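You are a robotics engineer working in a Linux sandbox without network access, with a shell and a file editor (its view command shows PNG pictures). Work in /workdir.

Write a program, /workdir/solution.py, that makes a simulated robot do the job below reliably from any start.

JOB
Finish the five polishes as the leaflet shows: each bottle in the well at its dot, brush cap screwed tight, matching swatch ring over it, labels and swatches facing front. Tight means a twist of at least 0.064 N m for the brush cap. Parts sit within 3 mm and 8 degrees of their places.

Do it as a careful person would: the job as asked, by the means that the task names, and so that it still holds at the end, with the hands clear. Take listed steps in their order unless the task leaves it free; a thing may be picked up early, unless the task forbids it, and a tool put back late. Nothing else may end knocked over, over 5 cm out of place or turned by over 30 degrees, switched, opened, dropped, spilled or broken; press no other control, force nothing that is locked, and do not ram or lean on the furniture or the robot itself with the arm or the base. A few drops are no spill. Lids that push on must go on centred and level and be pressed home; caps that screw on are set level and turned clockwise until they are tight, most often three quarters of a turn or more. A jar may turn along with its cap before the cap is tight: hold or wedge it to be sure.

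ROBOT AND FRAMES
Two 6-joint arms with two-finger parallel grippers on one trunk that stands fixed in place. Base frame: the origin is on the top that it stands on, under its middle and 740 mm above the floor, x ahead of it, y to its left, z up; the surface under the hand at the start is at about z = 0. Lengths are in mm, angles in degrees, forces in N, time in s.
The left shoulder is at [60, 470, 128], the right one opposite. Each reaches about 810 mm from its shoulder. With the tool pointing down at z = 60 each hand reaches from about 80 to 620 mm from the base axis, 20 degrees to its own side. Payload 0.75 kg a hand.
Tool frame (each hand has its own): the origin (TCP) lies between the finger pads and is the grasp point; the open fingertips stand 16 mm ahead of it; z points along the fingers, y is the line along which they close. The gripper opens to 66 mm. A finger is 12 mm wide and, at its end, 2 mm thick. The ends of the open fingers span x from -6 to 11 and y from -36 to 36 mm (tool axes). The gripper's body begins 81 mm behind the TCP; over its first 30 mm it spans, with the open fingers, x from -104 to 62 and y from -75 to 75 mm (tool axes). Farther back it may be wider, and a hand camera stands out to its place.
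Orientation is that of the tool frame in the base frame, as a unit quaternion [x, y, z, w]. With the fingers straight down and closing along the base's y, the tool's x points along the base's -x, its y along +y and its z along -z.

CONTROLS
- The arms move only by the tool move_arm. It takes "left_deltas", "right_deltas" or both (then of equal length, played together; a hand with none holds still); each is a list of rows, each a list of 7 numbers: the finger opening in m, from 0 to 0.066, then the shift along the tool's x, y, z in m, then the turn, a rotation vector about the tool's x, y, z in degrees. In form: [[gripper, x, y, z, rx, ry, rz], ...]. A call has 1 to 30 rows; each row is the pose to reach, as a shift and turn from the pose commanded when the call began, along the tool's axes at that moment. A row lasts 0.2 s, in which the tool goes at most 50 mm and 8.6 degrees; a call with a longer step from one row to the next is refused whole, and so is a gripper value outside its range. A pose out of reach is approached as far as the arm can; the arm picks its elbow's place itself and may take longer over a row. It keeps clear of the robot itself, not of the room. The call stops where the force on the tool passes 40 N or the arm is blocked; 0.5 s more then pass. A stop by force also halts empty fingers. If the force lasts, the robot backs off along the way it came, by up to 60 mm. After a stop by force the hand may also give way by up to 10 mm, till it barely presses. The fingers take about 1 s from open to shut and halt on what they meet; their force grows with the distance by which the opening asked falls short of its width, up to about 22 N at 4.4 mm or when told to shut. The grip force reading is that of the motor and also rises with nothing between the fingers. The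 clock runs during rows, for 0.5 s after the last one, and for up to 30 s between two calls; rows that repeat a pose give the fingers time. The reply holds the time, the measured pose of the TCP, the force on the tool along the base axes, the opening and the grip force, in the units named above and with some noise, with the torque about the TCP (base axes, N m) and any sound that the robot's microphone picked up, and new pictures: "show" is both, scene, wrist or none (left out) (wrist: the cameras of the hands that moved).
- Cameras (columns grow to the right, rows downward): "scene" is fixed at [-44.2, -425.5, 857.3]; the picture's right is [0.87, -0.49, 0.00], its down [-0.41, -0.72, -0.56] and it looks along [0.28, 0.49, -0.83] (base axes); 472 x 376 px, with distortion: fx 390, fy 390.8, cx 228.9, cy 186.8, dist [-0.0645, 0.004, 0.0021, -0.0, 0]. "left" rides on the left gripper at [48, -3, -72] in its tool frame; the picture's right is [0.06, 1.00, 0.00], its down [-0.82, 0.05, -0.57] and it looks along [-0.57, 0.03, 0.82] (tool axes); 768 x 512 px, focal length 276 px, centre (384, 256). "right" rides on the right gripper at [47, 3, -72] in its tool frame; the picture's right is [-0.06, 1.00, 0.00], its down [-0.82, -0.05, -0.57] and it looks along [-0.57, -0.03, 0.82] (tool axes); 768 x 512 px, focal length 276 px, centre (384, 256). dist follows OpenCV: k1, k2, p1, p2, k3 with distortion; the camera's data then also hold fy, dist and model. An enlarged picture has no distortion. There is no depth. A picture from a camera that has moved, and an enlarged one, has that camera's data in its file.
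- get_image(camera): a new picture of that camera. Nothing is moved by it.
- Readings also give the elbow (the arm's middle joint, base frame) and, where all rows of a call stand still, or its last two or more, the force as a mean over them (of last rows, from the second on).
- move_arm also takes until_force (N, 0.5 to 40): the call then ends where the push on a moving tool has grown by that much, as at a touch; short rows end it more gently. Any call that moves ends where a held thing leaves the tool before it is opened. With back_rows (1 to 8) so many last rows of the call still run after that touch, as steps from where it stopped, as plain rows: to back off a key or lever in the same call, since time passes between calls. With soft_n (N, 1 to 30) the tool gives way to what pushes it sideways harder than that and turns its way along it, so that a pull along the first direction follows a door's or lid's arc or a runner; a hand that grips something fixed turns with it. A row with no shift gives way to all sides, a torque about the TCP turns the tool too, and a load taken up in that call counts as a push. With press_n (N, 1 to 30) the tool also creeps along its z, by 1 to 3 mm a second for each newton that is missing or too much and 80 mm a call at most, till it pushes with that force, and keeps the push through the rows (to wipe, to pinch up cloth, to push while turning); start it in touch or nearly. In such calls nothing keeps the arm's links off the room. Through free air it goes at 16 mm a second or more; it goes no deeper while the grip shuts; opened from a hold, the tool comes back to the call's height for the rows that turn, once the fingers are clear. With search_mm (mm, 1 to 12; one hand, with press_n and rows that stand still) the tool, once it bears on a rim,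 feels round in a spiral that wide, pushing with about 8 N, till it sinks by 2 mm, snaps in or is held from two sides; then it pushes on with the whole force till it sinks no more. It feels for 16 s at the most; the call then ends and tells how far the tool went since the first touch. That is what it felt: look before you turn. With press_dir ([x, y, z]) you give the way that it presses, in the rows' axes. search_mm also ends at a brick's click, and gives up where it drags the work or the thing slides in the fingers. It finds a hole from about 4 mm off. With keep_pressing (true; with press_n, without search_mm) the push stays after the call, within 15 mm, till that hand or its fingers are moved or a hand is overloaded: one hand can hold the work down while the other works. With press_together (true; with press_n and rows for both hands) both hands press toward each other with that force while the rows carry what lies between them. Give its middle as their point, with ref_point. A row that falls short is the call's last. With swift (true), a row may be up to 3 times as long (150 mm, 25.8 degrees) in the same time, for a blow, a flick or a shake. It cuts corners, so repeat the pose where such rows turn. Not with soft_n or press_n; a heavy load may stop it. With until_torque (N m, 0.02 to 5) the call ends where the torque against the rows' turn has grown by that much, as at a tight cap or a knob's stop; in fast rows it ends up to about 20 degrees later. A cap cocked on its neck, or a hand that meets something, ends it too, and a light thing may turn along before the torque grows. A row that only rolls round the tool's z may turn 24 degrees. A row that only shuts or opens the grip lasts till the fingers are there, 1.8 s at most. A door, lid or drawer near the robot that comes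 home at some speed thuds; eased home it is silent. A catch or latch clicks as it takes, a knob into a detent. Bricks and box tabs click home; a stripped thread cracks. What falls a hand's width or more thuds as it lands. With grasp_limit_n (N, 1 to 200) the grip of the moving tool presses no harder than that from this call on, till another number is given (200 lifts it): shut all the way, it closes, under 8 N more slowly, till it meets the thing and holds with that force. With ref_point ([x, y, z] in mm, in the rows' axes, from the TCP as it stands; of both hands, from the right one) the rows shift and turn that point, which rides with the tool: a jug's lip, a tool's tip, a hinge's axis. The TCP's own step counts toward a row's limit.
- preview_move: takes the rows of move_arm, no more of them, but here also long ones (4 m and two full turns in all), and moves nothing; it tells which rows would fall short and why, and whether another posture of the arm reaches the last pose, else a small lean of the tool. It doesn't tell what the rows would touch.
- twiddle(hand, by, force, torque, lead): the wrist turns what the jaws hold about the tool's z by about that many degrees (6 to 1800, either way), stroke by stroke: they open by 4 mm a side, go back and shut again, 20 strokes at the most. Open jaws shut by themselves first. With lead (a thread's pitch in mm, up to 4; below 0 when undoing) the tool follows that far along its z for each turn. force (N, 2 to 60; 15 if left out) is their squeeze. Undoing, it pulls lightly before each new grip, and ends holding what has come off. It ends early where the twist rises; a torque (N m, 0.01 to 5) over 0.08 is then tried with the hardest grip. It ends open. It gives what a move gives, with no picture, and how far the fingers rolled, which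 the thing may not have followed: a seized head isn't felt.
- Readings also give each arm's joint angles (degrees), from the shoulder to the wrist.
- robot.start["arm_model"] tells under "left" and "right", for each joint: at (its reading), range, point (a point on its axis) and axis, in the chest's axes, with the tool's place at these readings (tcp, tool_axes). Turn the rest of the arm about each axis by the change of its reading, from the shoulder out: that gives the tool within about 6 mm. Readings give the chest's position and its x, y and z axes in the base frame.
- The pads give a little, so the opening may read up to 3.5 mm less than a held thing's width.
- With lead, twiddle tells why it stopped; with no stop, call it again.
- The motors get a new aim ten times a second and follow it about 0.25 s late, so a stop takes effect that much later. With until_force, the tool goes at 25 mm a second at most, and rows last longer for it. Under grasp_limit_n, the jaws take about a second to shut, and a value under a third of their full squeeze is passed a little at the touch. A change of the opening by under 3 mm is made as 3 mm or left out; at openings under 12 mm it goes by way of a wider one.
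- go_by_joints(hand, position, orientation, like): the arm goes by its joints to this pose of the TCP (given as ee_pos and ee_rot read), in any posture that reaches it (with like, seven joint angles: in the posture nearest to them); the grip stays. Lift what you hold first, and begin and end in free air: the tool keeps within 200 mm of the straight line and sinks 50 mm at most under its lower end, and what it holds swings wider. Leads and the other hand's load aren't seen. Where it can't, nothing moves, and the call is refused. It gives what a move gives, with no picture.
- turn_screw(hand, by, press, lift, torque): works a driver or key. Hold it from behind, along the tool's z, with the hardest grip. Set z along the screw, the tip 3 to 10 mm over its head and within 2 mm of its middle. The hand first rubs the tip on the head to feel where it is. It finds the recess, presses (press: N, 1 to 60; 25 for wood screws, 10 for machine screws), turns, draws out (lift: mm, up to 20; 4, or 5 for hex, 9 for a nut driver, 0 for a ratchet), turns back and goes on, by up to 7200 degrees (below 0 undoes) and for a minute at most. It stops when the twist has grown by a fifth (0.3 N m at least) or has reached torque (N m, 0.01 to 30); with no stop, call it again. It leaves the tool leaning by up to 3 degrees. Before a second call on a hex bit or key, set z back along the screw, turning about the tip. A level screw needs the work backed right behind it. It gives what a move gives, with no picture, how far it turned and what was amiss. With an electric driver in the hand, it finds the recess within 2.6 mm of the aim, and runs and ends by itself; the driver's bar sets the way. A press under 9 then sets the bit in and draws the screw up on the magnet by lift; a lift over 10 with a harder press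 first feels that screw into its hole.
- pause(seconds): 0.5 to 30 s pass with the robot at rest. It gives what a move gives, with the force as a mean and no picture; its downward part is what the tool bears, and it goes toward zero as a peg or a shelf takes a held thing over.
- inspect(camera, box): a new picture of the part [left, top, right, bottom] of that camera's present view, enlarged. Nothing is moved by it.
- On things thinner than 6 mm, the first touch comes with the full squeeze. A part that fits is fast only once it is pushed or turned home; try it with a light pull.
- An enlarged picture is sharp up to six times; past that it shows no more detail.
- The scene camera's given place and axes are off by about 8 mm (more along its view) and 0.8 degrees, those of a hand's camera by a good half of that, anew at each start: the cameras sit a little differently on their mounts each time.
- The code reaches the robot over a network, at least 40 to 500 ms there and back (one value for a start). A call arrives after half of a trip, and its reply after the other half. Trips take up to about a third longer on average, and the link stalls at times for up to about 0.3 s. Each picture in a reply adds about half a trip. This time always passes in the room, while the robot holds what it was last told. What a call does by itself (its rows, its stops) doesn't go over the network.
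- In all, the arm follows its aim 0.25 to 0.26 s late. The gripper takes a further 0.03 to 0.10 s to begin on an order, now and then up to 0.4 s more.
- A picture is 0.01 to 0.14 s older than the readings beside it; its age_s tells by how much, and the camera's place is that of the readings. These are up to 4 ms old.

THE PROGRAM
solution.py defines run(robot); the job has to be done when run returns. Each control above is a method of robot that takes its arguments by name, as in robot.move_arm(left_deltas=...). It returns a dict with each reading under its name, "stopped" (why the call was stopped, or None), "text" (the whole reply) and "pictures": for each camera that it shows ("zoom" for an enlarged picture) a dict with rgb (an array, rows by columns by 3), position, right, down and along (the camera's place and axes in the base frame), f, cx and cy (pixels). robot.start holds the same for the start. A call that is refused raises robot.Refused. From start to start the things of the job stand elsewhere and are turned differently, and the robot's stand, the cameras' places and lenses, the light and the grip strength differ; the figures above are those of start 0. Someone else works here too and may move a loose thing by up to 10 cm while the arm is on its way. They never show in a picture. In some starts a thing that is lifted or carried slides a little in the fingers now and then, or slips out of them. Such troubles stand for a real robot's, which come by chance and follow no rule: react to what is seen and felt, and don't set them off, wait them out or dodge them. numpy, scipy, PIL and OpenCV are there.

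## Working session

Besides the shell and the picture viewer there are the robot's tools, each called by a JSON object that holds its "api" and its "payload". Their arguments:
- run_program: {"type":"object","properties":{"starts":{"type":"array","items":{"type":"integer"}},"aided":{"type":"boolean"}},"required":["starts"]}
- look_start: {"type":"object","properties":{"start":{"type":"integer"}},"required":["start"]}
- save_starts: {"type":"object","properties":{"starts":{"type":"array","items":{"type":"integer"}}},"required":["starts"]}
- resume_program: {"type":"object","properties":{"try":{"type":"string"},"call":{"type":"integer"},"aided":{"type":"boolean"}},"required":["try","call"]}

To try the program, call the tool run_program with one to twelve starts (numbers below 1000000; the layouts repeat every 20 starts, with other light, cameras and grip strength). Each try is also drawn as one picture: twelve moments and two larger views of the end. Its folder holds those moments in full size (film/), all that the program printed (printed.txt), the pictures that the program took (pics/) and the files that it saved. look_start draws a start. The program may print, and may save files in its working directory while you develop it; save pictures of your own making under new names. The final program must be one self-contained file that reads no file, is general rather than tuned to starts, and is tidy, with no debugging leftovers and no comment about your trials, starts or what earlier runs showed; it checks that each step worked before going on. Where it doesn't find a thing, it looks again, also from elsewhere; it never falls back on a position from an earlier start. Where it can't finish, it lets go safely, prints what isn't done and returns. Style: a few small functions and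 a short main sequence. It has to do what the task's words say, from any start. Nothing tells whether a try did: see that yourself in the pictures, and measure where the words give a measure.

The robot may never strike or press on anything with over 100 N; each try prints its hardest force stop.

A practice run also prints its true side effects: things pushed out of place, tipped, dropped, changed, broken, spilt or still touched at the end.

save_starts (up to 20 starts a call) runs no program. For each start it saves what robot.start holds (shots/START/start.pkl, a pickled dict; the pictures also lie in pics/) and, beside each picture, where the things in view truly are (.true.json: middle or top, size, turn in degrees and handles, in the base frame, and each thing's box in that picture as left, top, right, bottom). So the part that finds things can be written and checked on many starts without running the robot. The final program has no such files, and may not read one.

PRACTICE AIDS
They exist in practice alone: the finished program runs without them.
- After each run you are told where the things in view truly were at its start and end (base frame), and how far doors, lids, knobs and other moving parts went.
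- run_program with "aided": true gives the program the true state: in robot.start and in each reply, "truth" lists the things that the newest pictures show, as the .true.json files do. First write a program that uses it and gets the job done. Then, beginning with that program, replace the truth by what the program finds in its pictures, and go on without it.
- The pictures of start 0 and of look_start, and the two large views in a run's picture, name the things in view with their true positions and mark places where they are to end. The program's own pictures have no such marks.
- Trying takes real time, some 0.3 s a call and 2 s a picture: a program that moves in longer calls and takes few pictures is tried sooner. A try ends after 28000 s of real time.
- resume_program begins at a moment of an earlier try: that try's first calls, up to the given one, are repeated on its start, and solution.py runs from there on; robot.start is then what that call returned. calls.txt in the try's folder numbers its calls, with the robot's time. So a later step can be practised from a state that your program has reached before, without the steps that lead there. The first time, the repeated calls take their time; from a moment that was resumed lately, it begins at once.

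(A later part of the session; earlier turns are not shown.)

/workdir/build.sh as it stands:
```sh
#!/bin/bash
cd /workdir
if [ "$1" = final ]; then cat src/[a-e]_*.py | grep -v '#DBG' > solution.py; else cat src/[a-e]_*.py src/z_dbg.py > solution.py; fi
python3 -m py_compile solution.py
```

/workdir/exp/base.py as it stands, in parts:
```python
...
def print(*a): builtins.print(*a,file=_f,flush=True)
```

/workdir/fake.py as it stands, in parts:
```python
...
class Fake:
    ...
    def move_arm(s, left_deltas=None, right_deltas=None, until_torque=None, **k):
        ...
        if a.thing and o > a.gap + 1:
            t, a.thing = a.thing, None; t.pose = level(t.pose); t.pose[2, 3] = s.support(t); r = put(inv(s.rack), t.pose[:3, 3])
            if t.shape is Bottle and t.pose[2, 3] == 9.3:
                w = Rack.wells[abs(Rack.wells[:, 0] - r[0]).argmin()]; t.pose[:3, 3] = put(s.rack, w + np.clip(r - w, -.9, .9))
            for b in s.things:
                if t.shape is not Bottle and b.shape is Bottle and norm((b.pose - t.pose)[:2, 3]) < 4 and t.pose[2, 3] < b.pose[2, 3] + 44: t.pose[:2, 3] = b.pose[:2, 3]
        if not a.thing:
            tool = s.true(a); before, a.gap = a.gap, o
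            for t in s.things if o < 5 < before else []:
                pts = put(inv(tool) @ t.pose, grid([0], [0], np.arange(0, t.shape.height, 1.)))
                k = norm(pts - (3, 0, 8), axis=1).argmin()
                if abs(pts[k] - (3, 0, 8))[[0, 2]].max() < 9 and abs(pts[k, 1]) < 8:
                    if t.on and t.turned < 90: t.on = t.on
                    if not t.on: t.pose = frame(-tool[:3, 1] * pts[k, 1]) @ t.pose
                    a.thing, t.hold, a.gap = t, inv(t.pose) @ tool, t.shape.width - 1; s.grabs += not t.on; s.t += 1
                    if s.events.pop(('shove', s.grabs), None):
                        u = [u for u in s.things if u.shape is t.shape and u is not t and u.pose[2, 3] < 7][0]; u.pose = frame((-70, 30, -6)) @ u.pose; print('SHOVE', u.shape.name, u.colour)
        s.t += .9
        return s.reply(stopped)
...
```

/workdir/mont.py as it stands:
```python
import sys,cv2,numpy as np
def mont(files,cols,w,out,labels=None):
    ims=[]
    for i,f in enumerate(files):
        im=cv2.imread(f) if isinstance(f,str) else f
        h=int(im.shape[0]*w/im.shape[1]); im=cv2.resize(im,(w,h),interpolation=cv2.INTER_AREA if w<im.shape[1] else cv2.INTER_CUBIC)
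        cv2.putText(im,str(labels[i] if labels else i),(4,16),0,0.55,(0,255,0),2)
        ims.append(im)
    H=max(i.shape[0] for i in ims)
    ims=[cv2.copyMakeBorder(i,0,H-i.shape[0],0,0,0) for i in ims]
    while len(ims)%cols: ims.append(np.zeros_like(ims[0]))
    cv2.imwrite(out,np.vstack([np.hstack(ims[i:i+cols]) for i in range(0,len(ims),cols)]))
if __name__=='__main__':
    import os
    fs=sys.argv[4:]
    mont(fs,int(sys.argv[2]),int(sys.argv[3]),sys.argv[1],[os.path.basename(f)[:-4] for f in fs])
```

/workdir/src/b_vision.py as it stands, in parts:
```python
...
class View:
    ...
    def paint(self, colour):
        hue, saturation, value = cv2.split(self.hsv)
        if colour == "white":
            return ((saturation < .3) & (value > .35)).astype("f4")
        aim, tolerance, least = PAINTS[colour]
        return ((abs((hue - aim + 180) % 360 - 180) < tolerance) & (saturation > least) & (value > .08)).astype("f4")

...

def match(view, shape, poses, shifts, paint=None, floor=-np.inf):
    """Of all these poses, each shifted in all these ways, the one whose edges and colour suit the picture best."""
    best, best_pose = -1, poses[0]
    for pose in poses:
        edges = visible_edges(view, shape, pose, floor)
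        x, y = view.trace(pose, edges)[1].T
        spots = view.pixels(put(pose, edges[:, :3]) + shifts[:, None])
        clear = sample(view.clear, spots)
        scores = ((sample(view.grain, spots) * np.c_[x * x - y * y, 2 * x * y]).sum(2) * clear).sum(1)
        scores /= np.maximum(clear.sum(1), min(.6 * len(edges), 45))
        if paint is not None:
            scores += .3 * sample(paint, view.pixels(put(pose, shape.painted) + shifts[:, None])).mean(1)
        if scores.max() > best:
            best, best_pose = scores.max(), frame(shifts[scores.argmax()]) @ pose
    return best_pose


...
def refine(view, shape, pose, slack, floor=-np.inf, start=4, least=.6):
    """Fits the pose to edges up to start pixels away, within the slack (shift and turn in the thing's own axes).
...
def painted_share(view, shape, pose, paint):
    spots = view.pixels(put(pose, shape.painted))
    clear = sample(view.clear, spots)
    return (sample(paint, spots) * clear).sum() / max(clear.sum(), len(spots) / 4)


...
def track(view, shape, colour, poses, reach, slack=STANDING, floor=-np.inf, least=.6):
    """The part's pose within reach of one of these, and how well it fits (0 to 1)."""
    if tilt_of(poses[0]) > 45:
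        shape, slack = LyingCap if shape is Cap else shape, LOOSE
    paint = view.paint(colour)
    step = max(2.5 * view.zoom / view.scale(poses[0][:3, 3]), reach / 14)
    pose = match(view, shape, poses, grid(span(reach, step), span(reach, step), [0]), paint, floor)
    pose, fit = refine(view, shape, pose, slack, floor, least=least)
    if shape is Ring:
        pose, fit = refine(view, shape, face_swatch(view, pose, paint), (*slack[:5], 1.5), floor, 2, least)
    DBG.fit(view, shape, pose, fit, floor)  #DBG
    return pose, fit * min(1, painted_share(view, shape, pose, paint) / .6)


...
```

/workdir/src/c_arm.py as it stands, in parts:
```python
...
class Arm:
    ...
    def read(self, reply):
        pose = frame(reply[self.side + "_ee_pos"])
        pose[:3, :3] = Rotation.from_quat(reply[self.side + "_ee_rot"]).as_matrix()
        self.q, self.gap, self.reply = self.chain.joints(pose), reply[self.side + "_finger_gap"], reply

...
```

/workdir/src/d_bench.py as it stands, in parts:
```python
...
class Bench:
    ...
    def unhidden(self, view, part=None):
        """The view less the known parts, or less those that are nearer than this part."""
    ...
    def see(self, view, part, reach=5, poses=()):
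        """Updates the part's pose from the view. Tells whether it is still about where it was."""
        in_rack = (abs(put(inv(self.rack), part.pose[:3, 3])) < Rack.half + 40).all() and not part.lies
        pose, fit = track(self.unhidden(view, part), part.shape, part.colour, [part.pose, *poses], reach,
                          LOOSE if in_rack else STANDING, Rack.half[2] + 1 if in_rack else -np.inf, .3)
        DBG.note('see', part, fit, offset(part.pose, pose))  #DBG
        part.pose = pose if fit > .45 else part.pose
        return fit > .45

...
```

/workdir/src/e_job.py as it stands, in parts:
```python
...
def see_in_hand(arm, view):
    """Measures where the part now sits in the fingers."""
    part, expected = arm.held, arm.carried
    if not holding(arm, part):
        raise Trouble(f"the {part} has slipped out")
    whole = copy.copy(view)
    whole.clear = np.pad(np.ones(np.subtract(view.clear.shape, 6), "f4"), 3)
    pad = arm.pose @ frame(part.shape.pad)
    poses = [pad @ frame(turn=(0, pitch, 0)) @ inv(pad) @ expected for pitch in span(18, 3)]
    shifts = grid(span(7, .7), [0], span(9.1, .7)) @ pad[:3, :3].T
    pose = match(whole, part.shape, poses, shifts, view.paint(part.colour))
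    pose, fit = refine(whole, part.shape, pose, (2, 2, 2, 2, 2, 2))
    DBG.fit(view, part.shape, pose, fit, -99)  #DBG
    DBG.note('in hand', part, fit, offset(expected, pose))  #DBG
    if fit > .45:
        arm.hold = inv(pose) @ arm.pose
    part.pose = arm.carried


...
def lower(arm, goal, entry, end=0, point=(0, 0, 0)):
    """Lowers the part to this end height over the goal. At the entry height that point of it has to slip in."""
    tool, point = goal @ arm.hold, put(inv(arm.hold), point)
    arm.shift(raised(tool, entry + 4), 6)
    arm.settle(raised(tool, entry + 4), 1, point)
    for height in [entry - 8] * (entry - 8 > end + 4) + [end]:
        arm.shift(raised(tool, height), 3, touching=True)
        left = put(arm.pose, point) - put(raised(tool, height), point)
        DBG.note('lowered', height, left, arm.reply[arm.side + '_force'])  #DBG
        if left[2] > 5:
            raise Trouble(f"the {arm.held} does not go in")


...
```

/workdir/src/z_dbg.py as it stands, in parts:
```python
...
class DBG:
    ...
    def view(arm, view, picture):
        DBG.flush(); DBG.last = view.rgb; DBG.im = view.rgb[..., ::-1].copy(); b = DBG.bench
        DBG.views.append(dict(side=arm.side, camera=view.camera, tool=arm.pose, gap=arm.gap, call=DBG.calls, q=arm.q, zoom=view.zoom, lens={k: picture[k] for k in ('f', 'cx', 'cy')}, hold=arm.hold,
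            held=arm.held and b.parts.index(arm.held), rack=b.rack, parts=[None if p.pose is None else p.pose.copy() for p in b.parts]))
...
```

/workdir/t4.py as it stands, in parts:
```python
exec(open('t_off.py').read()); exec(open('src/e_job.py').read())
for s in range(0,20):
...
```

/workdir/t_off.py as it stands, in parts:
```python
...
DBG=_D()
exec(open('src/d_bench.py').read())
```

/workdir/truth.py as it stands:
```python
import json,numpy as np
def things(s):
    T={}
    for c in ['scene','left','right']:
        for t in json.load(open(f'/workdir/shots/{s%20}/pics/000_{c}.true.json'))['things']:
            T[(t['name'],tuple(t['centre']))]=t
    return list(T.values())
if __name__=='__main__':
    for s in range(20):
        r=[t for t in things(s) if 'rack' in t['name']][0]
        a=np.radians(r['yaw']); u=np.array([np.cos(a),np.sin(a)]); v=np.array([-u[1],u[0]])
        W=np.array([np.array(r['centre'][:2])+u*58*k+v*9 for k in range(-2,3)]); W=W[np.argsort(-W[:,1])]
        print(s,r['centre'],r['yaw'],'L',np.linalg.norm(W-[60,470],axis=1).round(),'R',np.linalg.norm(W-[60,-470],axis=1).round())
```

```bash
cd /workdir && python3 - <<'EOF'
import re
p='src/e_job.py'; s=open(p).read()
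s=s.replace("for height in [entry - 8] * (entry - 8 > end + 4) + [end]:","for height in (entry - 8, end) if entry - 8 > end + 4 else (end,):")
open(p,'w').write(s)
EOF
./build.sh && timeout 560 python3 fake.py 5; cut -c1-170 fake/5/log.txt | grep -v -e ' see ' -e settle -e spot | sed -n 10,200p
```

```text
things 15
The red polish is not done: the red ring is nowhere to be seen
The yellow polish is not done: the fingers have missed the yellow ring
The teal polish is not done: the teal ring is nowhere to be seen
The purple polish is not done: the purple ring is nowhere to be seen
The pink polish is not done: the pink ring is nowhere to be seen
5 sim 2575 wall 143 calls 1578
  49 c29 v13 ===== stand_bottle pink
  49 c29 v13 PLAN pink bottle 0 11.34 left lean 20.00 [ 10.03  -3.02 135.62 -24.95  49.77 106.14]
  61 c35 v14 gap 29 [-0.21 -0.2   0.11  0.12 -0.05  0.  ]
  63 c36 v14 END 7.29 [-62.84  54.31  50.08  -6.71  56.04  21.42]
  68 c38 v15 in hand pink bottle 0.84 [-0.12  0.02  0.38  0.04 -0.14 -0.03]
  72 c40 v15 lowered 3.70 [0.12 0.21 0.02] [0. 0. 0.]
  73 c41 v15 lowered -2 [0.47 0.14 2.01] [0. 0. 0.]
  78 c45 v16 BOTTLE [-0.29  0.56  0.23 -0.08 -0.07  0.18]
  78 c45 v16 ===== stand_bottle purple
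  99 c54 v20 PLAN purple bottle 0 2.97 left lean 0.00 [-26.33   0.78 129.51   1.4   48.57  66.38]
 110 c60 v21 gap 29 [-0.1   0.02 -0.    0.05 -0.07  0.07]
 113 c61 v21 END 2.91 [-63.26  56.94  43.19   1.62  78.82  17.68]
 118 c63 v22 in hand purple bottle 0.84 [-0.05 -0.    0.13 -0.04  0.    0.1 ]
 121 c65 v22 lowered 3.70 [0.04 0.08 0.18] [0. 0. 0.]
 122 c66 v22 lowered -2 [0.01 0.06 2.08] [0. 0. 0.]
 127 c70 v23 BOTTLE [ 0.01  0.18  0.17 -0.12 -0.15 -0.03]
 127 c70 v23 ===== stand_bottle teal
 127 c70 v23 PLAN teal bottle 0 3.17 left lean 0.00 [-12.43  10.93 118.11   0.96  49.99 -12.28]
 139 c76 v24 gap 29 [ 0.19  0.22  0.17 -0.03  0.04 -0.  ]
 141 c77 v24 END 3.02 [-60.52  44.52  65.63   1.65  68.77 -69.7 ]
 146 c79 v25 in hand teal bottle 0.84 [ 0.01  0.03  0.35  0.06 -0.05  0.02]
 149 c81 v25 lowered 3.70 [ 0.03 -0.01 -0.12] [0. 0. 0.]
 150 c82 v25 lowered -2 [0.37 0.25 2.17] [0. 0. 0.]
 156 c86 v26 BOTTLE [-0.3   0.5   0.23 -0.03  0.08  0.03]
 156 c86 v26 ===== stand_bottle yellow
 156 c86 v26 PLAN yellow bottle 0 2.50 left lean 0.00 [-38.36   7.49 122.19   1.43  49.18 133.48]
 171 c93 v27 gap 29 [-0.32 -0.    0.18  0.04  0.02 -0.04]
 173 c94 v27 END 2.44 [-58.23  34.63  82.5    1.69  61.76 112.52]
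 177 c96 v28 in hand yellow bottle 0.83 [ 0.    0.26  0.31 -0.07  0.03 -0.02]
 180 c98 v28 lowered 3.70 [ 0.02 -0.36  0.14] [0. 0. 0.]
 181 c99 v28 lowered -2 [-0.11 -0.32  2.15] [0. 0. 0.]
 186 c103 v29 BOTTLE [ 0.2  -0.1   0.28 -0.09 -0.06 -0.01]
 186 c103 v29 ===== stand_bottle red
 190 c105 v30 PLAN red bottle 0 4.20 left lean 0.00 [-23.1   13.63 114.58   1.24  50.95 -43.02]
 205 c112 v31 gap 29 [ 0.5  -0.41  0.07  0.04  0.02  0.1 ]
 207 c113 v31 END 4.07 [-54.64  26.05  96.15   1.72  56.64 116.03]
 216 c116 v32 in hand red bottle 0.84 [ 0.   -0.21  0.11 -0.05  0.01 -0.04]
 219 c118 v32 lowered 3.70 [-0.2  -0.32  0.09] [0. 0. 0.]
 221 c119 v32 lowered -2 [-0.22 -0.24  2.19] [0. 0. 0.]
 226 c123 v33 BOTTLE [-0.03 -0.31  0.26 -0.17 -0.07  0.26]
 240 c131 v36   gold cap (array([ 329., -352.,   40.]), 0, 0, True)
 240 c131 v36   gold cap (array([ 329., -261.,   40.]), 0, 0, True)
 240 c131 v36   gold cap (array([ 329., -306.,   40.]), 0, 0, True)
 240 c131 v36   gold cap (array([ 329., -215.,   40.]), 0, 0, True)
 240 c131 v36   gold cap (array([ 329., -169.,   39.]), 0, 0, True)
 240 c131 v36   red ring (array([ 263., -353.,    6.]), -90, 0, True)
 240 c131 v36   yellow ring (array([ 263., -169.,    6.]), -90, 0, True)
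 240 c131 v36   teal ring (array([ 263., -261.,    6.]), -90, 0, True)
 240 c131 v36   purple ring (array([ 263., -307.,    6.]), -90, 0, True)
 240 c131 v36   pink ring (array([ 263., -215.,    6.]), -91, 0, True)
 240 c131 v36 ===== seat_cap red
 240 c131 v36 PLAN gold cap 0 14.74 right lean 35.00 [ 63.07  19.98 109.38 -46.49  45.48  94.66]
 250 c137 v37 gap 17 [-0.    0.06  0.03 -0.07 -0.03  0.08]
 252 c138 v37 END 7.67 [ 73.45  58.54  40.67 -15.54  50.55  27.33]
 256 c140 v38 in hand gold cap 0.78 [-0.02 -0.21 -0.2  -0.07  0.    0.02]
 259 c142 v38 lowered 20 [ 0.06 -0.12 -0.01] [0. 0. 0.]
 261 c143 v38 lowered 10 [-0.44  0.26  0.28] [0. 0. 0.]
 261 c144 v39 in hand gold cap 0.27 [-0.48  0.04 -2.02  0.47 14.64  0.26]
 261 c144 v39 hovering [-0.44  0.22 10.33] felt inf
 265 c147 v40 in hand gold cap 0.28 [-0.16  0.   -1.69 -0.62 11.26  0.54]
 265 c147 v40 PECK B in steep 50 felt [ 0.05  0.04 -5.09] seen [-0.03  0.05 -5.01] tilts 0.07 0.38
 271 c152 v41 RIM 42.04 [0.08 0.02 5.96] 0.36 0.45
 271 c152 v41 ===== seat_cap yellow
 271 c152 v41 PLAN gold cap 0 10.54 right lean 25.00 [ 56.    17.34 108.75 -30.7   51.5   89.51]
 282 c158 v42 gap 17 [-0.11 -0.05 -0.    0.01  0.05  0.01]
 284 c159 v42 END 5.51 [ 71.79  54.24  45.18 -15.56  62.36  39.17]
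 289 c161 v43 in hand gold cap 0.76 [-0.16 -0.14 -0.24  0.    0.01  0.02]
 292 c163 v43 lowered 20 [-0.36  0.08 -0.23] [0. 0. 0.]
 293 c164 v43 lowered 10 [-0.05  0.32  0.07] [0. 0. 0.]
 294 c165 v44 in hand gold cap 0.28 [-1.25  0.34 -1.56  4.41 16.88  0.04]
 294 c165 v44 hovering [-0.15  0.21 10.17] felt inf
 298 c168 v44 lined up 2 [-0.15  0.29] over 3.90
 300 c170 v45 in hand gold cap 0.28 [-1.27  0.34 -1.56  4.51 17.01  0.1 ]
 300 c170 v45 PECK A in steep 42 felt [-0.6  -0.47 -4.98] seen [-1.17 -0.57 -4.1 ] tilts 0.88 1.57
 306 c175 v46 RIM 41.93 [-0.06 -0.06  6.04] 0.33 0.69
 306 c175 v46 ===== seat_cap teal
 306 c175 v46 PLAN gold cap 0 6.05 right lean 15.00 [ 45.38  12.43 112.48 -16.69  50.43  69.85]
 317 c181 v47 gap 17 [-0.13  0.16 -0.07 -0.03 -0.07 -0.03]
 319 c182 v47 END 3.05 [ 68.77  52.83  45.44 -13.16  76.64  63.47]
 324 c184 v48 in hand gold cap 0.75 [-0.1  -0.17 -0.41 -0.02  0.07  0.11]
 327 c186 v48 lowered 20 [ 0.14 -0.07 -0.15] [0. 0. 0.]
 328 c187 v48 lowered 10 [ 0.69 -0.37 -0.37] [0. 0. 0.]
 329 c188 v49 in hand gold cap 0.70 [ 0.   -0.   -0.   -0.   -0.02  0.27]
 329 c188 v49 hovering [ 0.75 -0.42  9.75] felt inf
 332 c191 v50 in hand gold cap 0.70 [-0.01  0.    0.01  0.    0.    0.2 ]
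 332 c191 v50 PECK B in steep 34 felt [ 0.51 -0.15 -5.09] seen [ 0.51 -0.17 -5.01] tilts 0.03 0.40
 339 c196 v51 RIM 41.94 [-0.01  0.01  5.96] 0.23 0.55
 339 c196 v51 ===== seat_cap purple
 339 c196 v51 PLAN gold cap 0 6.00 right lean 15.00 [ 36.96   5.54 120.62 -12.62  44.07  44.56]
 350 c202 v52 gap 17 [-0.19 -0.05  0.1  -0.08 -0.01 -0.02]
 352 c203 v52 END 3.05 [ 64.57  39.48  68.67 -11.05  62.88  46.25]
 356 c205 v53 in hand gold cap 0.74 [-0.14 -0.19 -0.27 -0.06  0.08 -0.08]
 359 c207 v53 lowered 20 [-0.31  0.53  0.12] [0. 0. 0.]
 361 c208 v53 lowered 10 [0.12 0.11 0.29] [0. 0. 0.]
 361 c209 v54 in hand gold cap 0.71 [ 0.02  0.   -0.02  0.01  0.02 -0.23]
 361 c209 v54 hovering [ 0.1   0.09 10.37] felt inf
 364 c211 v54 lined up 1 [ 0.14 -0.18] over 3.98
 366 c213 v55 in hand gold cap 0.71 [ 0.   -0.    0.   -0.   -0.01 -0.2 ]
 366 c213 v55 PECK A in steep 34 felt [-0.6  -0.66 -5.1 ] seen [ 0.32 -0.45 -5.68] tilts 0.92 1.55
 373 c218 v56 RIM 42.01 [ 0.01 -0.02  6.  ] 0.27 0.47
 373 c218 v56 ===== seat_cap pink
 373 c218 v56 PLAN gold cap 0 6.03 right lean 15.00 [ 22.61   0.18 126.23   3.35  40.27 -10.15]
 384 c224 v57 gap 17 [ 0.1  -0.29 -0.03  0.06 -0.02  0.06]
 386 c225 v57 END 3.05 [ 55.33  29.3   84.98   4.23  52.67 -14.6 ]
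 390 c227 v58 in hand gold cap 0.76 [ 0.31 -0.   -0.25  0.04  0.02  0.1 ]
 393 c229 v58 lowered 20 [ 0.71 -0.47 -0.04] [0. 0. 0.]
 395 c230 v58 lowered 10 [ 0.53 -0.06  0.53] [0. 0. 0.]
 395 c231 v59 in hand gold cap 0.71 [ 0.02  0.01 -0.02 -0.    0.02  0.15]
 395 c231 v59 hovering [ 0.48 -0.12 10.68] felt inf
 399 c234 v60 in hand gold cap 0.71 [-0.01 -0.    0.01  0.   -0.01  0.11]
 399 c234 v60 PECK B in steep 34 felt [ 0.02 -0.82 -5.12] seen [ 0.17 -0.98 -5.61] tilts 0.14 1.13
 406 c239 v61 RIM 42.07 [0.37 0.41 5.28] 0.54 0.70
 406 c239 v61 ===== screw_cap pink
 411 c241 v62 RIM 43.38 [-1.28 -0.53  3.4 ] 0.54 1.59
 424 c245 v62 stroke 0.07 129.83 17 [ 0.05 -0.46  0.17]
 438 c249 v62 stroke 0.07 129.98 17 [-0.12 -0.33  1.18]
 455 c256 v62   stopped None 0.25 [0.25 0.25 0.25] 41.03
 455 c256 v62 stroke 0.25 41.03 17 [-2.01  0.58  5.64]
 461 c260 v63 RIM 36.89 [0.26 0.02 0.42] 0.28 2.76
 461 c260 v63 ===== screw_cap purple
 469 c263 v64 RIM 41.69 [0.07 0.02 5.9 ] 0.48 0.30
 482 c267 v64 stroke 0.07 129.78 17 [-0.7  -0.89  0.51]
 498 c272 v64 stroke 0.07 129.82 17 [0.87 0.62 0.93]
 515 c280 v64   stopped None 0.25 [0.25 0.25 0.25] 40.92
 515 c280 v64 stroke 0.25 40.92 17 [-1.92  0.46  3.17]
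 521 c284 v65 RIM 38.00 [ 1.41  0.5  -0.67] 0.32 0.62
 521 c284 v65 ===== screw_cap teal
 529 c287 v66 RIM 41.83 [ 0.06 -0.01  5.84] 0.48 0.26
 542 c291 v66 stroke 0.07 129.83 17 [-0.49  0.83  2.67]
 557 c296 v66 stroke 0.07 129.89 17 [ 0.48 -1.06  0.42]
 575 c304 v66   stopped None 0.25 [0.25 0.25 0.25] 40.79
 575 c304 v66 stroke 0.25 40.79 17 [-1.05  1.76  2.28]
 580 c308 v67 RIM 37.02 [ 0.05 -0.08  0.89] 0.71 0.40
 580 c308 v67 ===== screw_cap yellow
 588 c311 v68 RIM 41.72 [ 0.01 -0.15  6.13] 0.47 0.97
 601 c315 v68 stroke 0.07 129.81 17 [0.03 1.05 0.76]
 617 c320 v68 stroke 0.07 129.77 17 [ 0.21 -0.96 -1.2 ]
 634 c328 v68   stopped None 0.25 [0.25 0.25 0.25] 40.86
 634 c328 v68 stroke 0.25 40.86 17 [-1.85  0.32  3.36]
 640 c332 v69 RIM 36.90 [0.   0.05 0.98] 0.68 0.58
 640 c332 v69 ===== screw_cap red
 648 c335 v70 RIM 41.89 [ 0.04 -0.01  5.94] 0.52 0.40
 661 c339 v70 stroke 0.07 129.75 17 [-0.7  -0.9   0.32]
 675 c343 v70 stroke 0.07 129.91 17 [-0.44  0.01  1.12]
 692 c350 v70   stopped None 0.25 [0.25 0.25 0.25] 41.08
 692 c350 v70 stroke 0.25 41.08 17 [-1.94  0.77  3.08]
 698 c354 v71 RIM 36.89 [0.02 0.11 1.08] 0.66 0.47
 698 c354 v71 ===== hang_ring red
 698 c354 v71 PLAN red ring 40 16.50 right lean 0.00 [  30.66    3.5   131.83    0.59   46.32 -150.44]
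 717 c362 v72 gap 26 [ 0.17 -0.11  0.09 -0.01  0.01  0.07]
 724 c365 v73 in hand red ring 0.84 [-0.14 -0.12 -0.02 -0.17 -0.24  0.11]
 728 c367 v73 lowered -3 [0.55 0.28 3.61] [0. 0. 0.]
 734 c371 v74 PLAN red ring 0 13.40 left lean 0.00 [-76.09  44.23  71.77   1.63  63.03 101.72]
 757 c380 v75 gap 26 [ 0.29  0.05  0.23  0.02  0.03 -0.09]
 759 c381 v75 END 13.38 [-54.83  24.11  94.83   1.69  59.91 115.93]
 762 c383 v76 in hand red ring 0.84 [ 0.02 -0.49  0.19 -0.49 -0.04 -0.07]
 766 c385 v76 lowered 27 [-0.38 -0.08 -0.01] [0. 0. 0.]
 769 c386 v76 lowered -1 [-1.05 -0.5   0.74] [0. 0. 0.]
 774 c390 v77 TROUBLE the ring does not sit right
 776 c392 v77 ===== hang_ring red
 852 c441 v99   red ring None
 852 c441 v99 TROUBLE the red ring is nowhere to be seen
 854 c443 v99 ===== hang_ring red
 925 c491 v121   red ring None
 925 c491 v121 TROUBLE the red ring is nowhere to be seen
 927 c493 v121 ===== hang_ring red
 998 c541 v143   red ring None
 998 c541 v143 TROUBLE the red ring is nowhere to be seen
1000 c543 v143 ===== hang_ring red
1071 c591 v165   red ring None
1071 c591 v165 TROUBLE the red ring is nowhere to be seen
1073 c593 v165 ===== hang_ring red
1144 c641 v187   red ring None
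1144 c641 v187 TROUBLE the red ring is nowhere to be seen
1151 c647 v187 ===== hang_ring yellow
1151 c647 v187 PLAN yellow ring 0 41.75 right lean 20.00 [ 64.4   18.8  115.19 -25.39  37.52  68.48]
1162 c653 v188 gap 26 [ 0.05 -0.23  0.26  0.1   0.01  0.07]
1164 c654 v188 END 26.84 [ 72.31  62.06  33.04 -15.53  74.23  52.44]
1168 c656 v189 in hand yellow ring 0.64 [ 0.14 -0.06  0.13  0.04  0.05  0.25]
1171 c658 v189 lowered 27 [-0.45  0.09 -0.21] [0. 0. 0.]
1174 c659 v189 lowered -1 [-0.99  0.63  1.48] [0. 0. 0.]
1179 c663 v190 RING 26.07 [  0.38   1.1    0.53  -0.41   0.14 -11.19] [ 0.68 -0.34  0.64]
1179 c663 v190 TROUBLE the ring does not sit right
1181 c665 v190 ===== hang_ring yellow
1181 c665 v190 PLAN yellow ring 0 25.93 left lean 0.00 [-57.74  33.41  80.49   2.17  64.58 -54.18]
1197 c672 v191 gap 17 [ 0.33 -0.25  0.29  0.    0.09  0.09]
1197 c672 v191 TROUBLE the fingers have missed the yellow ring
1202 c675 v191 ===== hang_ring yellow
1202 c675 v191 PLAN yellow ring 0 21.19 left lean 0.00 [-57.39  33.71  79.96   1.36  65.54 -66.06]
1212 c681 v192 gap 17 [ 0.22 -0.01 -0.03  0.06  0.08 -0.08]
1212 c681 v192 TROUBLE the fingers have missed the yellow ring
```

```bash
cd /workdir && python3 mont.py view/m.png 2 560 fake/5/v077.jpg fake/5/v190.jpg fake/5/v039.jpg fake/5/v076.jpg; grep -A4 -e 'c386 v76' -e 'c659 v189' fake/5/log.txt | cut -c1-150
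```

```text
 769 c386 v76 lowered -1 [-1.05 -0.5   0.74] [0. 0. 0.]
 774 c390 v77 see gold cap 1.00 [ 0.23  0.28  0.31  0.07  0.07 -0.71]
 774 c390 v77 see red ring 0.00 [-0.76  0.26 -0.21 -0.43  0.21  1.  ]
 774 c390 v77 see red ring 0.00 [-0.76  0.26 -0.21 -0.43  0.21  1.  ]
 774 c390 v77 TROUBLE the ring does not sit right
--
1174 c659 v189 lowered -1 [-0.99  0.63  1.48] [0. 0. 0.]
1179 c663 v190 see gold cap 1.00 [ 0.01 -0.02  0.06 -0.05 -0.08 -0.01]
1179 c663 v190 see yellow ring 0.59 [  0.68   0.84  -0.53  -0.49   0.05 -11.28]
1179 c663 v190 RING 26.07 [  0.38   1.1    0.53  -0.41   0.14 -11.19] [ 0.68 -0.34  0.64]
1179 c663 v190 see yellow ring 0.60 [-0.06  0.35 -0.31  1.03 -0.12 -1.72]
```

View /workdir/view/m.png

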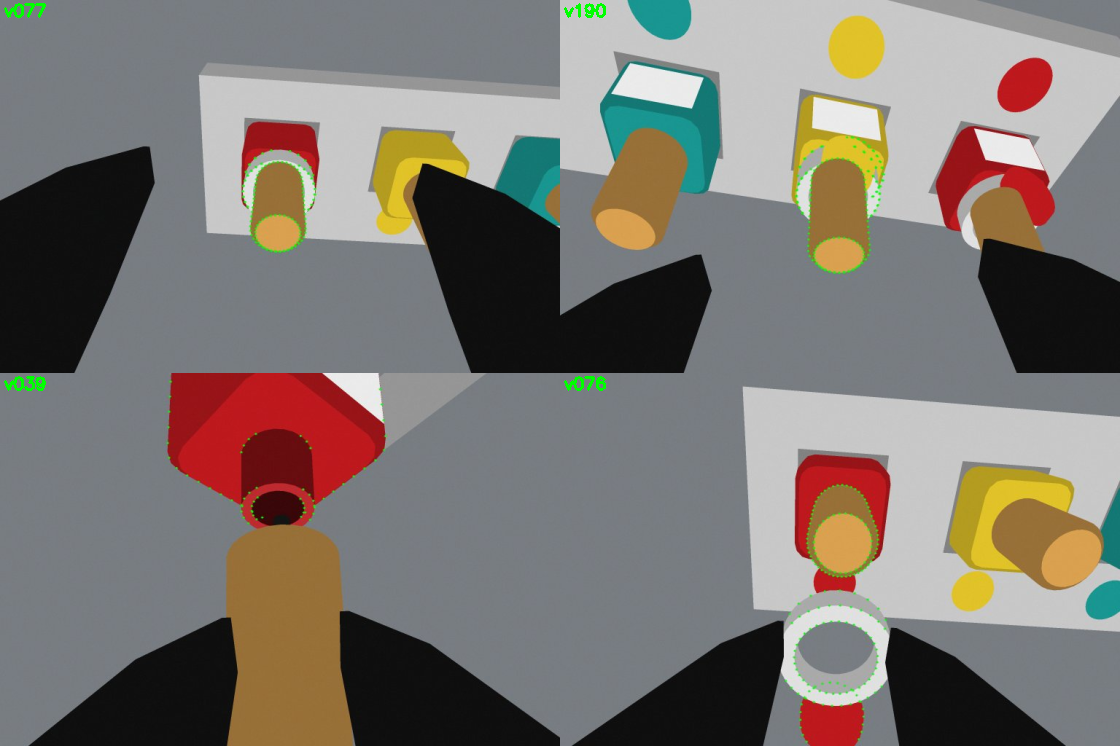

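```bash
cd /workdir && python3 - <<'EOF'
def sub(p,a,b):
    s=open(p).read(); assert s.count(a)==1,(p,a,s.count(a)); open(p,'w').write(s.replace(a,b))
sub('src/b_vision.py',"def match(view, shape, poses, shifts, paint=None, floor=-np.inf):","def match(view, shape, poses, shifts, paint=None, floor=-np.inf, least=.6):")
sub('src/b_vision.py',"min(.6 * len(edges), 45))","min(least * len(edges), 45))")
sub('src/b_vision.py','''    """The part's pose within reach of one of these, and how well it fits (0 to 1)."""
''','''    """The part's pose within reach of one of these, and how well it fits (0 to 1). With no colour, edges alone count."""
''')
sub('src/b_vision.py','''    paint = view.paint(colour)
    step =''','''    paint = view.paint(colour) if colour else None
    step =''')
sub('src/b_vision.py',"    if shape is Ring:\n","    if shape is Ring and colour:\n")
sub('src/b_vision.py',"    return pose, fit * min(1, painted_share(view, shape, pose, paint) / .6)","    return pose, fit * min(1, painted_share(view, shape, pose, paint) / .6) if colour else fit")
sub('src/d_bench.py','''        pose, fit = track(self.unhidden(view, part), part.shape, part.colour, [part.pose, *poses], reach,''','''        colour = None if in_rack and part.shape is Ring else part.colour
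        pose, fit = track(self.unhidden(view, part), part.shape, colour, [part.pose, *poses], reach,''')
sub('src/e_job.py','''    pose = match(whole, part.shape, poses, shifts, view.paint(part.colour))
    pose, fit = refine(whole, part.shape, pose, (2, 2, 2, 2, 2, 2))
''','''    guesses = expected, match(whole, part.shape, poses, shifts, least=.2)
    pose, fit = max((refine(whole, part.shape, guess, (2,) * 6, least=.2) for guess in guesses), key=lambda hit: hit[1])
''')
sub('fake.py',"for t in s.things if o < 5 < before else []:","for t in sorted(s.things, key=lambda t: -t.shape.width) if o < 5 < before else []:")
sub('fake.py',"print('SHOVE', u.shape.name, u.colour)","print('SHOVE', u.shape.name, u.colour)\n                    break")
sub('fake.py',"if abs(pts[k] - (3, 0, 8))[[0, 2]].max() < 9 and abs(pts[k, 1]) < 8:","if abs(pts[k] - (3, 0, 8))[[0, 2]].max() < 7.5 and abs(pts[k, 1]) < 8:")
EOF
./build.sh && (timeout 560 python3 fake.py 5 > fake/o5 & timeout 560 python3 fake.py 1 > fake/o1; wait); cat fake/o5 fake/o1; for n in 5 1; do cut -c1-150 fake/$n/log.txt | grep -e TROUBLE -e RING -e 'PLAN.*ring' -e 'PLAN.*cap' -e Error -e File | head -40; done
```

```text
things 15
The teal polish is not done: the teal ring is nowhere to be seen
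5 sim 1356 wall 66 calls 739
things 15
The pink polish is not done: the fingers have missed the gold cap
1 sim 908 wall 44 calls 472
BAD pink ring [236.97 -53.99  -3.3    0.     0.     3.  ]
BAD gold cap [245.87 -13.68   5.75  69.54 -70.76 -69.54]
 240 c131 v36 PLAN gold cap 0 14.73 right lean 35.00 [ 63.07  19.98 109.38 -46.49  45.48  94.66]
 271 c152 v41 PLAN gold cap 0 10.54 right lean 25.00 [ 56.    17.34 108.75 -30.7   51.5   89.51]
 304 c173 v46 PLAN gold cap 0 6.05 right lean 15.00 [ 45.38  12.43 112.48 -16.69  50.43  69.85]
 337 c194 v51 PLAN gold cap 0 6.00 right lean 15.00 [ 36.96   5.54 120.62 -12.62  44.07  44.56]
 371 c216 v56 PLAN gold cap 0 6.03 right lean 15.00 [ 22.61   0.18 126.23   3.35  40.27 -10.15]
 695 c351 v71 PLAN red ring 40 16.76 right lean 0.00 [  30.66    3.5   131.83    0.59   46.32 -150.44]
 731 c368 v74 PLAN red ring 0 13.70 left lean 0.00 [-76.12  44.2   71.84   1.56  62.82 101.55]
 771 c387 v77 RING 25.66 [-0.18 -0.24 -0.19 -0.72  0.14 -0.04] [0.01 0.16 0.36]
 771 c387 v77 PLAN yellow ring 0 41.80 right lean 20.00 [ 64.4   18.8  115.19 -25.39  37.52  68.48]
 806 c405 v80 RING 26.06 [ 0.37  1.12  0.59 -0.48  0.41 -0.16] [ 0.77 -0.38  0.64]
 806 c405 v80 PLAN teal ring 0 20.51 right lean 0.00 [  46.53   13.26  120.2     0.68   48.28 -134.55]
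 839 c422 v83 TROUBLE the ring does not sit right
 932 c478 v105 TROUBLE the teal ring is nowhere to be seen
1018 c532 v127 TROUBLE the teal ring is nowhere to be seen
1103 c586 v149 TROUBLE the teal ring is nowhere to be seen
1189 c640 v171 TROUBLE the teal ring is nowhere to be seen
1275 c694 v193 TROUBLE the teal ring is nowhere to be seen
1283 c700 v193 PLAN purple ring 0 14.60 right lean 0.00 [  39.56    8.08  126.65    0.53   46.93 -141.2 ]
1317 c717 v196 RING 25.80 [ 0.24  1.91  0.23 -0.38 -0.2   0.13] [1.97 0.18 0.72]
1317 c717 v196 PLAN pink ring 0 13.59 right lean 0.00 [  52.15   18.69  112.77    0.65   50.26 -127.67]
1344 c733 v199 RING 25.83 [ 0.02  2.48  0.29 -0.5  -0.29  0.04] [2.61 0.49 0.91]
 221 c120 v31 PLAN gold cap 0 18.81 right lean 45.00 [ 71.45  31.66  96.52 -47.31  71.57 123.01]
 252 c141 v36 PLAN gold cap 0 10.87 right lean 25.00 [ 58.97  16.12 110.03 -31.55  51.76  91.37]
 286 c163 v41 PLAN gold cap 0 6.13 right lean 15.00 [ 46.88   8.96 116.45 -15.66  46.01  54.92]
 320 c184 v46 PLAN gold cap 0 6.05 right lean 15.00 [ 28.47  -2.57 128.59  -5.84  40.14  15.5 ]
 360 c211 v53 PLAN gold cap 0 40.02 right lean 65.00 [ 64.79  22.8  117.79 -40.1   65.02   9.36]
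 370 c217 v54 TROUBLE the fingers have missed the gold cap
 376 c220 v54 PLAN gold cap 0 40.50 right lean 65.00 [ 64.87  22.72 117.92 -40.25  64.8    9.49]
 384 c226 v55 TROUBLE the fingers have missed the gold cap
 390 c229 v55 PLAN gold cap 0 40.73 right lean 65.00 [ 64.83  22.54 118.1  -40.32  64.49   9.46]
 398 c235 v56 TROUBLE the fingers have missed the gold cap
 404 c238 v56 PLAN gold cap 0 40.91 right lean 65.00 [ 64.86  22.68 117.99 -40.3   64.68   9.53]
 412 c244 v57 TROUBLE the fingers have missed the gold cap
 418 c247 v57 PLAN gold cap 0 40.62 right lean 65.00 [ 64.7   22.6  117.95 -40.09  64.58   9.12]
 426 c253 v58 TROUBLE the fingers have missed the gold cap
 432 c256 v58 PLAN gold cap 0 40.69 right lean 65.00 [ 64.77  22.52 118.09 -40.25  64.46   9.3 ]
 440 c262 v59 TROUBLE the fingers have missed the gold cap
 690 c362 v67 PLAN red ring 40 17.59 right lean 0.00 [  55.25   17.5   114.08   -0.09   49.24 -126.41]
 725 c379 v70 PLAN red ring 0 14.40 left lean 0.00 [-74.79  45.05  70.14  -0.26  64.14 -74.84]
 762 c397 v73 RING 26.36 [-0.08  0.25 -0.28 -0.36 -0.09 -0.19] [-0.04  0.13  0.28]
 762 c397 v73 PLAN yellow ring 40 16.15 right lean 0.00 [ 48.68  12.62 120.73  -0.15  47.44  46.77]
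 791 c413 v76 PLAN yellow ring 0 13.43 left lean 0.00 [-74.62  45.11  70.03  -0.75  64.38 -74.49]
 824 c430 v79 RING 26.34 [ 0.2   0.27 -0.02 -0.63 -0.12 -0.14] [ 0.05 -0.13  0.46]
 824 c430 v79 PLAN teal ring 0 25.55 right lean 10.00 [  25.45    4.6   130.62    7.52   53.6  -148.9 ]
 864 c449 v82 RING 26.17 [ 0.04  0.51  0.32 -0.1   0.09  0.12] [ 0.27 -0.02  0.54]
 864 c449 v82 PLAN purple ring 0 13.99 right lean 0.00 [  59.57   23.42  105.41   -0.22   52.05 -121.68]
 896 c466 v85 RING 25.86 [ 0.3   0.49  0.07 -0.4  -0.26 -0.06] [ 0.77 -0.19  0.47]
```

```bash
cd /workdir && python3 mont.py view/m.png 2 500 fake/5/v083.jpg fake/1/v054.jpg; grep -e 'v83 ' fake/5/log.txt | cut -c1-150; grep -e 'v5[34] ' fake/1/log.txt | cut -c1-150
```

```text
 839 c422 v83 see gold cap 1.00 [ 0.05  0.09 -0.01  0.07  0.05 -0.7 ]
 839 c422 v83 see teal ring 0.38 [ 0.46  4.47  2.77  0.04  0.78 -0.  ]
 839 c422 v83 see teal ring 0.38 [ 0.46  4.47  2.77  0.04  0.78 -0.  ]
 839 c422 v83 TROUBLE the ring does not sit right
 841 c424 v83 ===== hang_ring teal
 360 c211 v53 see gold cap 1.00 [-0.35  0.21  3.49  0.18  0.25 -1.13]
 360 c211 v53 see purple bottle 0.75 [-0.09  0.35  0.17  0.38  0.07 -0.28]
 360 c211 v53 RIM 41.95 [-0.15 -0.16  6.26] 0.34 0.19
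 360 c211 v53 ===== seat_cap pink
 360 c211 v53 PLAN gold cap 0 40.02 right lean 65.00 [ 64.79  22.8  117.79 -40.1   65.02   9.36]
 364 c213 v54 see gold cap 0.95 [-0.03 -0.19  0.47 -0.18  0.18 -0.1 ]
 367 c215 v54 settle 1 [-0.2   0.11 -0.22]
 370 c217 v54 gap 0.00 [ 0.27  0.06  0.35 -0.05  0.01 -0.01]
 370 c217 v54 TROUBLE the fingers have missed the gold cap
 376 c220 v54 ===== seat_cap pink
 376 c220 v54 PLAN gold cap 0 40.50 right lean 65.00 [ 64.87  22.72 117.92 -40.25  64.8    9.49]
```

View /workdir/view/m.png

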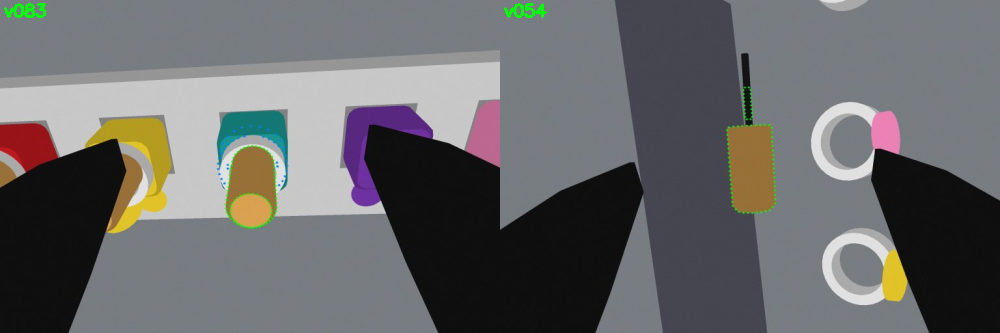

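```bash
cd /workdir && ls runs; for d in runs/010*; do echo $d; grep -n -i ring $d/log.txt | tail -12 | cut -c1-140; done | head -50
```

```text
002_start1
003_start2
004_start2
005_start2
005_start5
006_start2
007_start5
008_start1
008_start12
008_start17
008_start4
009_start24
009_start42
009_start5
010_start104
010_start105
010_start112
011_start105
012_start105
013_start104
014_start5
015_start104
016_start104
017_start104
018_start104
runs/010_start104
123: 461 c229 v45 PLAN pink ring True 18.69 left lean 0.00 [-80.    42.16  75.18  -3.55  61.77 -79.98] [-64.6   21.18  99.13  -1.44  58.04 1
124: 470 c232 v46 pick pink ring 0.66 [ 1.13 -0.93  0.99 -0.51  0.04 -1.13]
128: 492 c248 v47 in hand pink ring 0.65 [-0.06  0.24 -1.87  0.55  0.33 -0.37]
132: 507 c260 v48 placed pink ring 0.51 [-1.13  2.43  1.39 -1.12  1.7  -0.74]
170: 664 c292 v54 PLAN teal ring True 19.75 right lean 0.00 [ 36.18  -4.43 138.4    1.55  44.74  38.49] [  72.3    45.89   59.16    1.31   7
171: 676 c296 v55 pick teal ring 0.75 [-0.36  0.29 -0.28 -0.36  0.09 -1.55]
175: 691 c305 v56 in hand teal ring 0.70 [0.04 1.24 0.2  0.12 0.01 0.59]
179: 706 c317 v57 placed teal ring 0.60 [-0.95 -0.17  1.08 -1.11 -0.11 -6.24]
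217: 892 c351 v63 PLAN red ring True 22.25 right lean 10.00 [ 58.25   3.56 130.98  -9.84  37.56  54.91] [  64.05   29.49   86.85    9.73   6
218: 896 c353 v64 pick red ring 0.71 [ 0.72  0.71 -0.07 -0.07  0.   -1.2 ]
222: 915 c366 v65 in hand red ring 0.55 [-0.36  2.13 -1.37  1.88  1.05 -0.48]
226: 926 c374 v66 placed red ring 0.55 [ 1.17 -0.28 -0.01 -1.36  0.73 -0.57]
runs/010_start105
106: 393 c166 v39 PLAN red ring False 5.37 right lean 0.00 [ 50.98  17.41 112.72   1.41  48.05  50.9 ] [73.   45.26 69.12  1.5  63.8  71.11]
107: 403 c170 v40 pick red ring 0.62 [-1.13  0.06 -0.74 -0.18  0.09  2.36]
111: 412 c176 v41 in hand red ring 0.57 [ 0.15  1.7  -3.4   0.62 -0.76 -0.07]
114: 423 c188 v42 placed red ring 0.70 [ 2.28 -1.49 -0.15 -1.59  0.22 -2.94]
115: 423 c188 v42 PLAN red ring True 14.23 left lean 0.00 [-71.09  44.77  69.77  -6.72  65.15 -68.75] [-51.4   24.27  94.05  -5.16  60.81 -5
116: 431 c191 v43 pick red ring 0.78 [ 0.61 -0.14  0.83  0.26  0.01  2.77]
120: 444 c203 v44 in hand red ring 0.72 [ 0.01  0.68  0.75  0.06 -0.26 -0.23]
124: 456 c213 v45 placed red ring 0.61 [-0.42  0.04  0.8  -1.12  0.44 -6.64]
162: 556 c244 v51 PLAN teal ring True 20.16 right lean 0.00 [  39.33    6.13  127.11    1.45   45.17 -146.29] [  64.47   58.51   35.89    1.
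163: 572 c249 v52 pick teal ring 0.64 [ 0.18  1.03 -2.96 -0.11 -0.   -4.9 ]
167: 587 c262 v53 in hand teal ring 0.57 [ 0.13  0.23 -0.17 -1.5  -0.84  0.59]
171: 600 c274 v54 placed teal ring 0.00 [ 0.45  1.77  3.69  0.78 -1.21 34.5 ]
runs/010_start112
132: 472 c221 v45 PLAN red ring True 15.27 left lean 0.00 [-73.88  43.55  72.15  -0.88  66.47 -72.65] [-54.01  35.55  76.91   0.3   69.48 -6
133: 480 c224 v46 pick red ring 0.75 [ 1.51 -0.65 -0.31 -0.22 -0.02 -0.03]
137: 490 c231 v47 in hand red ring 0.69 [ 0.22  0.6   1.22  0.27  0.02 -0.39]
141: 502 c239 v48 placed red ring 0.56 [ 0.66  1.13  0.69 -1.25 -1.29  2.11]
179: 623 c279 v54 PLAN teal ring True 32.14 right lean 0.00 [ 20.73  12.75 120.32   4.34  48.97  16.47] [56.3  52.41 48.08  4.15 81.55 45.2 
180: 628 c281 v55 pick teal ring 0.79 [-3.93 -2.55  1.19 -0.5   0.04 -2.11]
184: 641 c291 v56 in hand teal ring 0.74 [ 0.46  0.18 -0.09 -0.91  0.18  0.19]
189: 656 c304 v58 placed teal ring 0.00 [ 2.82 -0.31 41.42  6.43  1.65  1.8 ]
227: 872 c333 v64 PLAN pink ring True 13.89 right lean 0.00 [ 28.7   15.71 116.14   4.42  50.16  26.41] [46.81 35.63 77.25  4.16 69.09 35.8 
228: 877 c335 v65 pick pink ring 0.75 [-4.57 -0.79  0.48 -0.39  0.09 -0.63]
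232: 886 c342 v66 in hand pink ring 0.69 [ 0.48  0.5   0.12 -0.58  0.15 -0.51]
236: 897 c349 v67 placed pink ring 0.64 [ 1.41  0.23  1.2  -1.32  0.22 -1.46]
```

```bash
cd /workdir && python3 - <<'EOF'
import cv2
from mont import mont
fs=['runs/010_start104/v048.jpg','runs/010_start104/v057.jpg','runs/010_start105/v045.jpg','runs/010_start105/v054.jpg','runs/010_start112/v048.jpg','runs/010_start112/v067.jpg']
mont([cv2.imread(f)[130:430,234:534] for f in fs],3,400,'view/m.png',[f[-12:-4] for f in fs])
EOF
```

```text
(no output)
```

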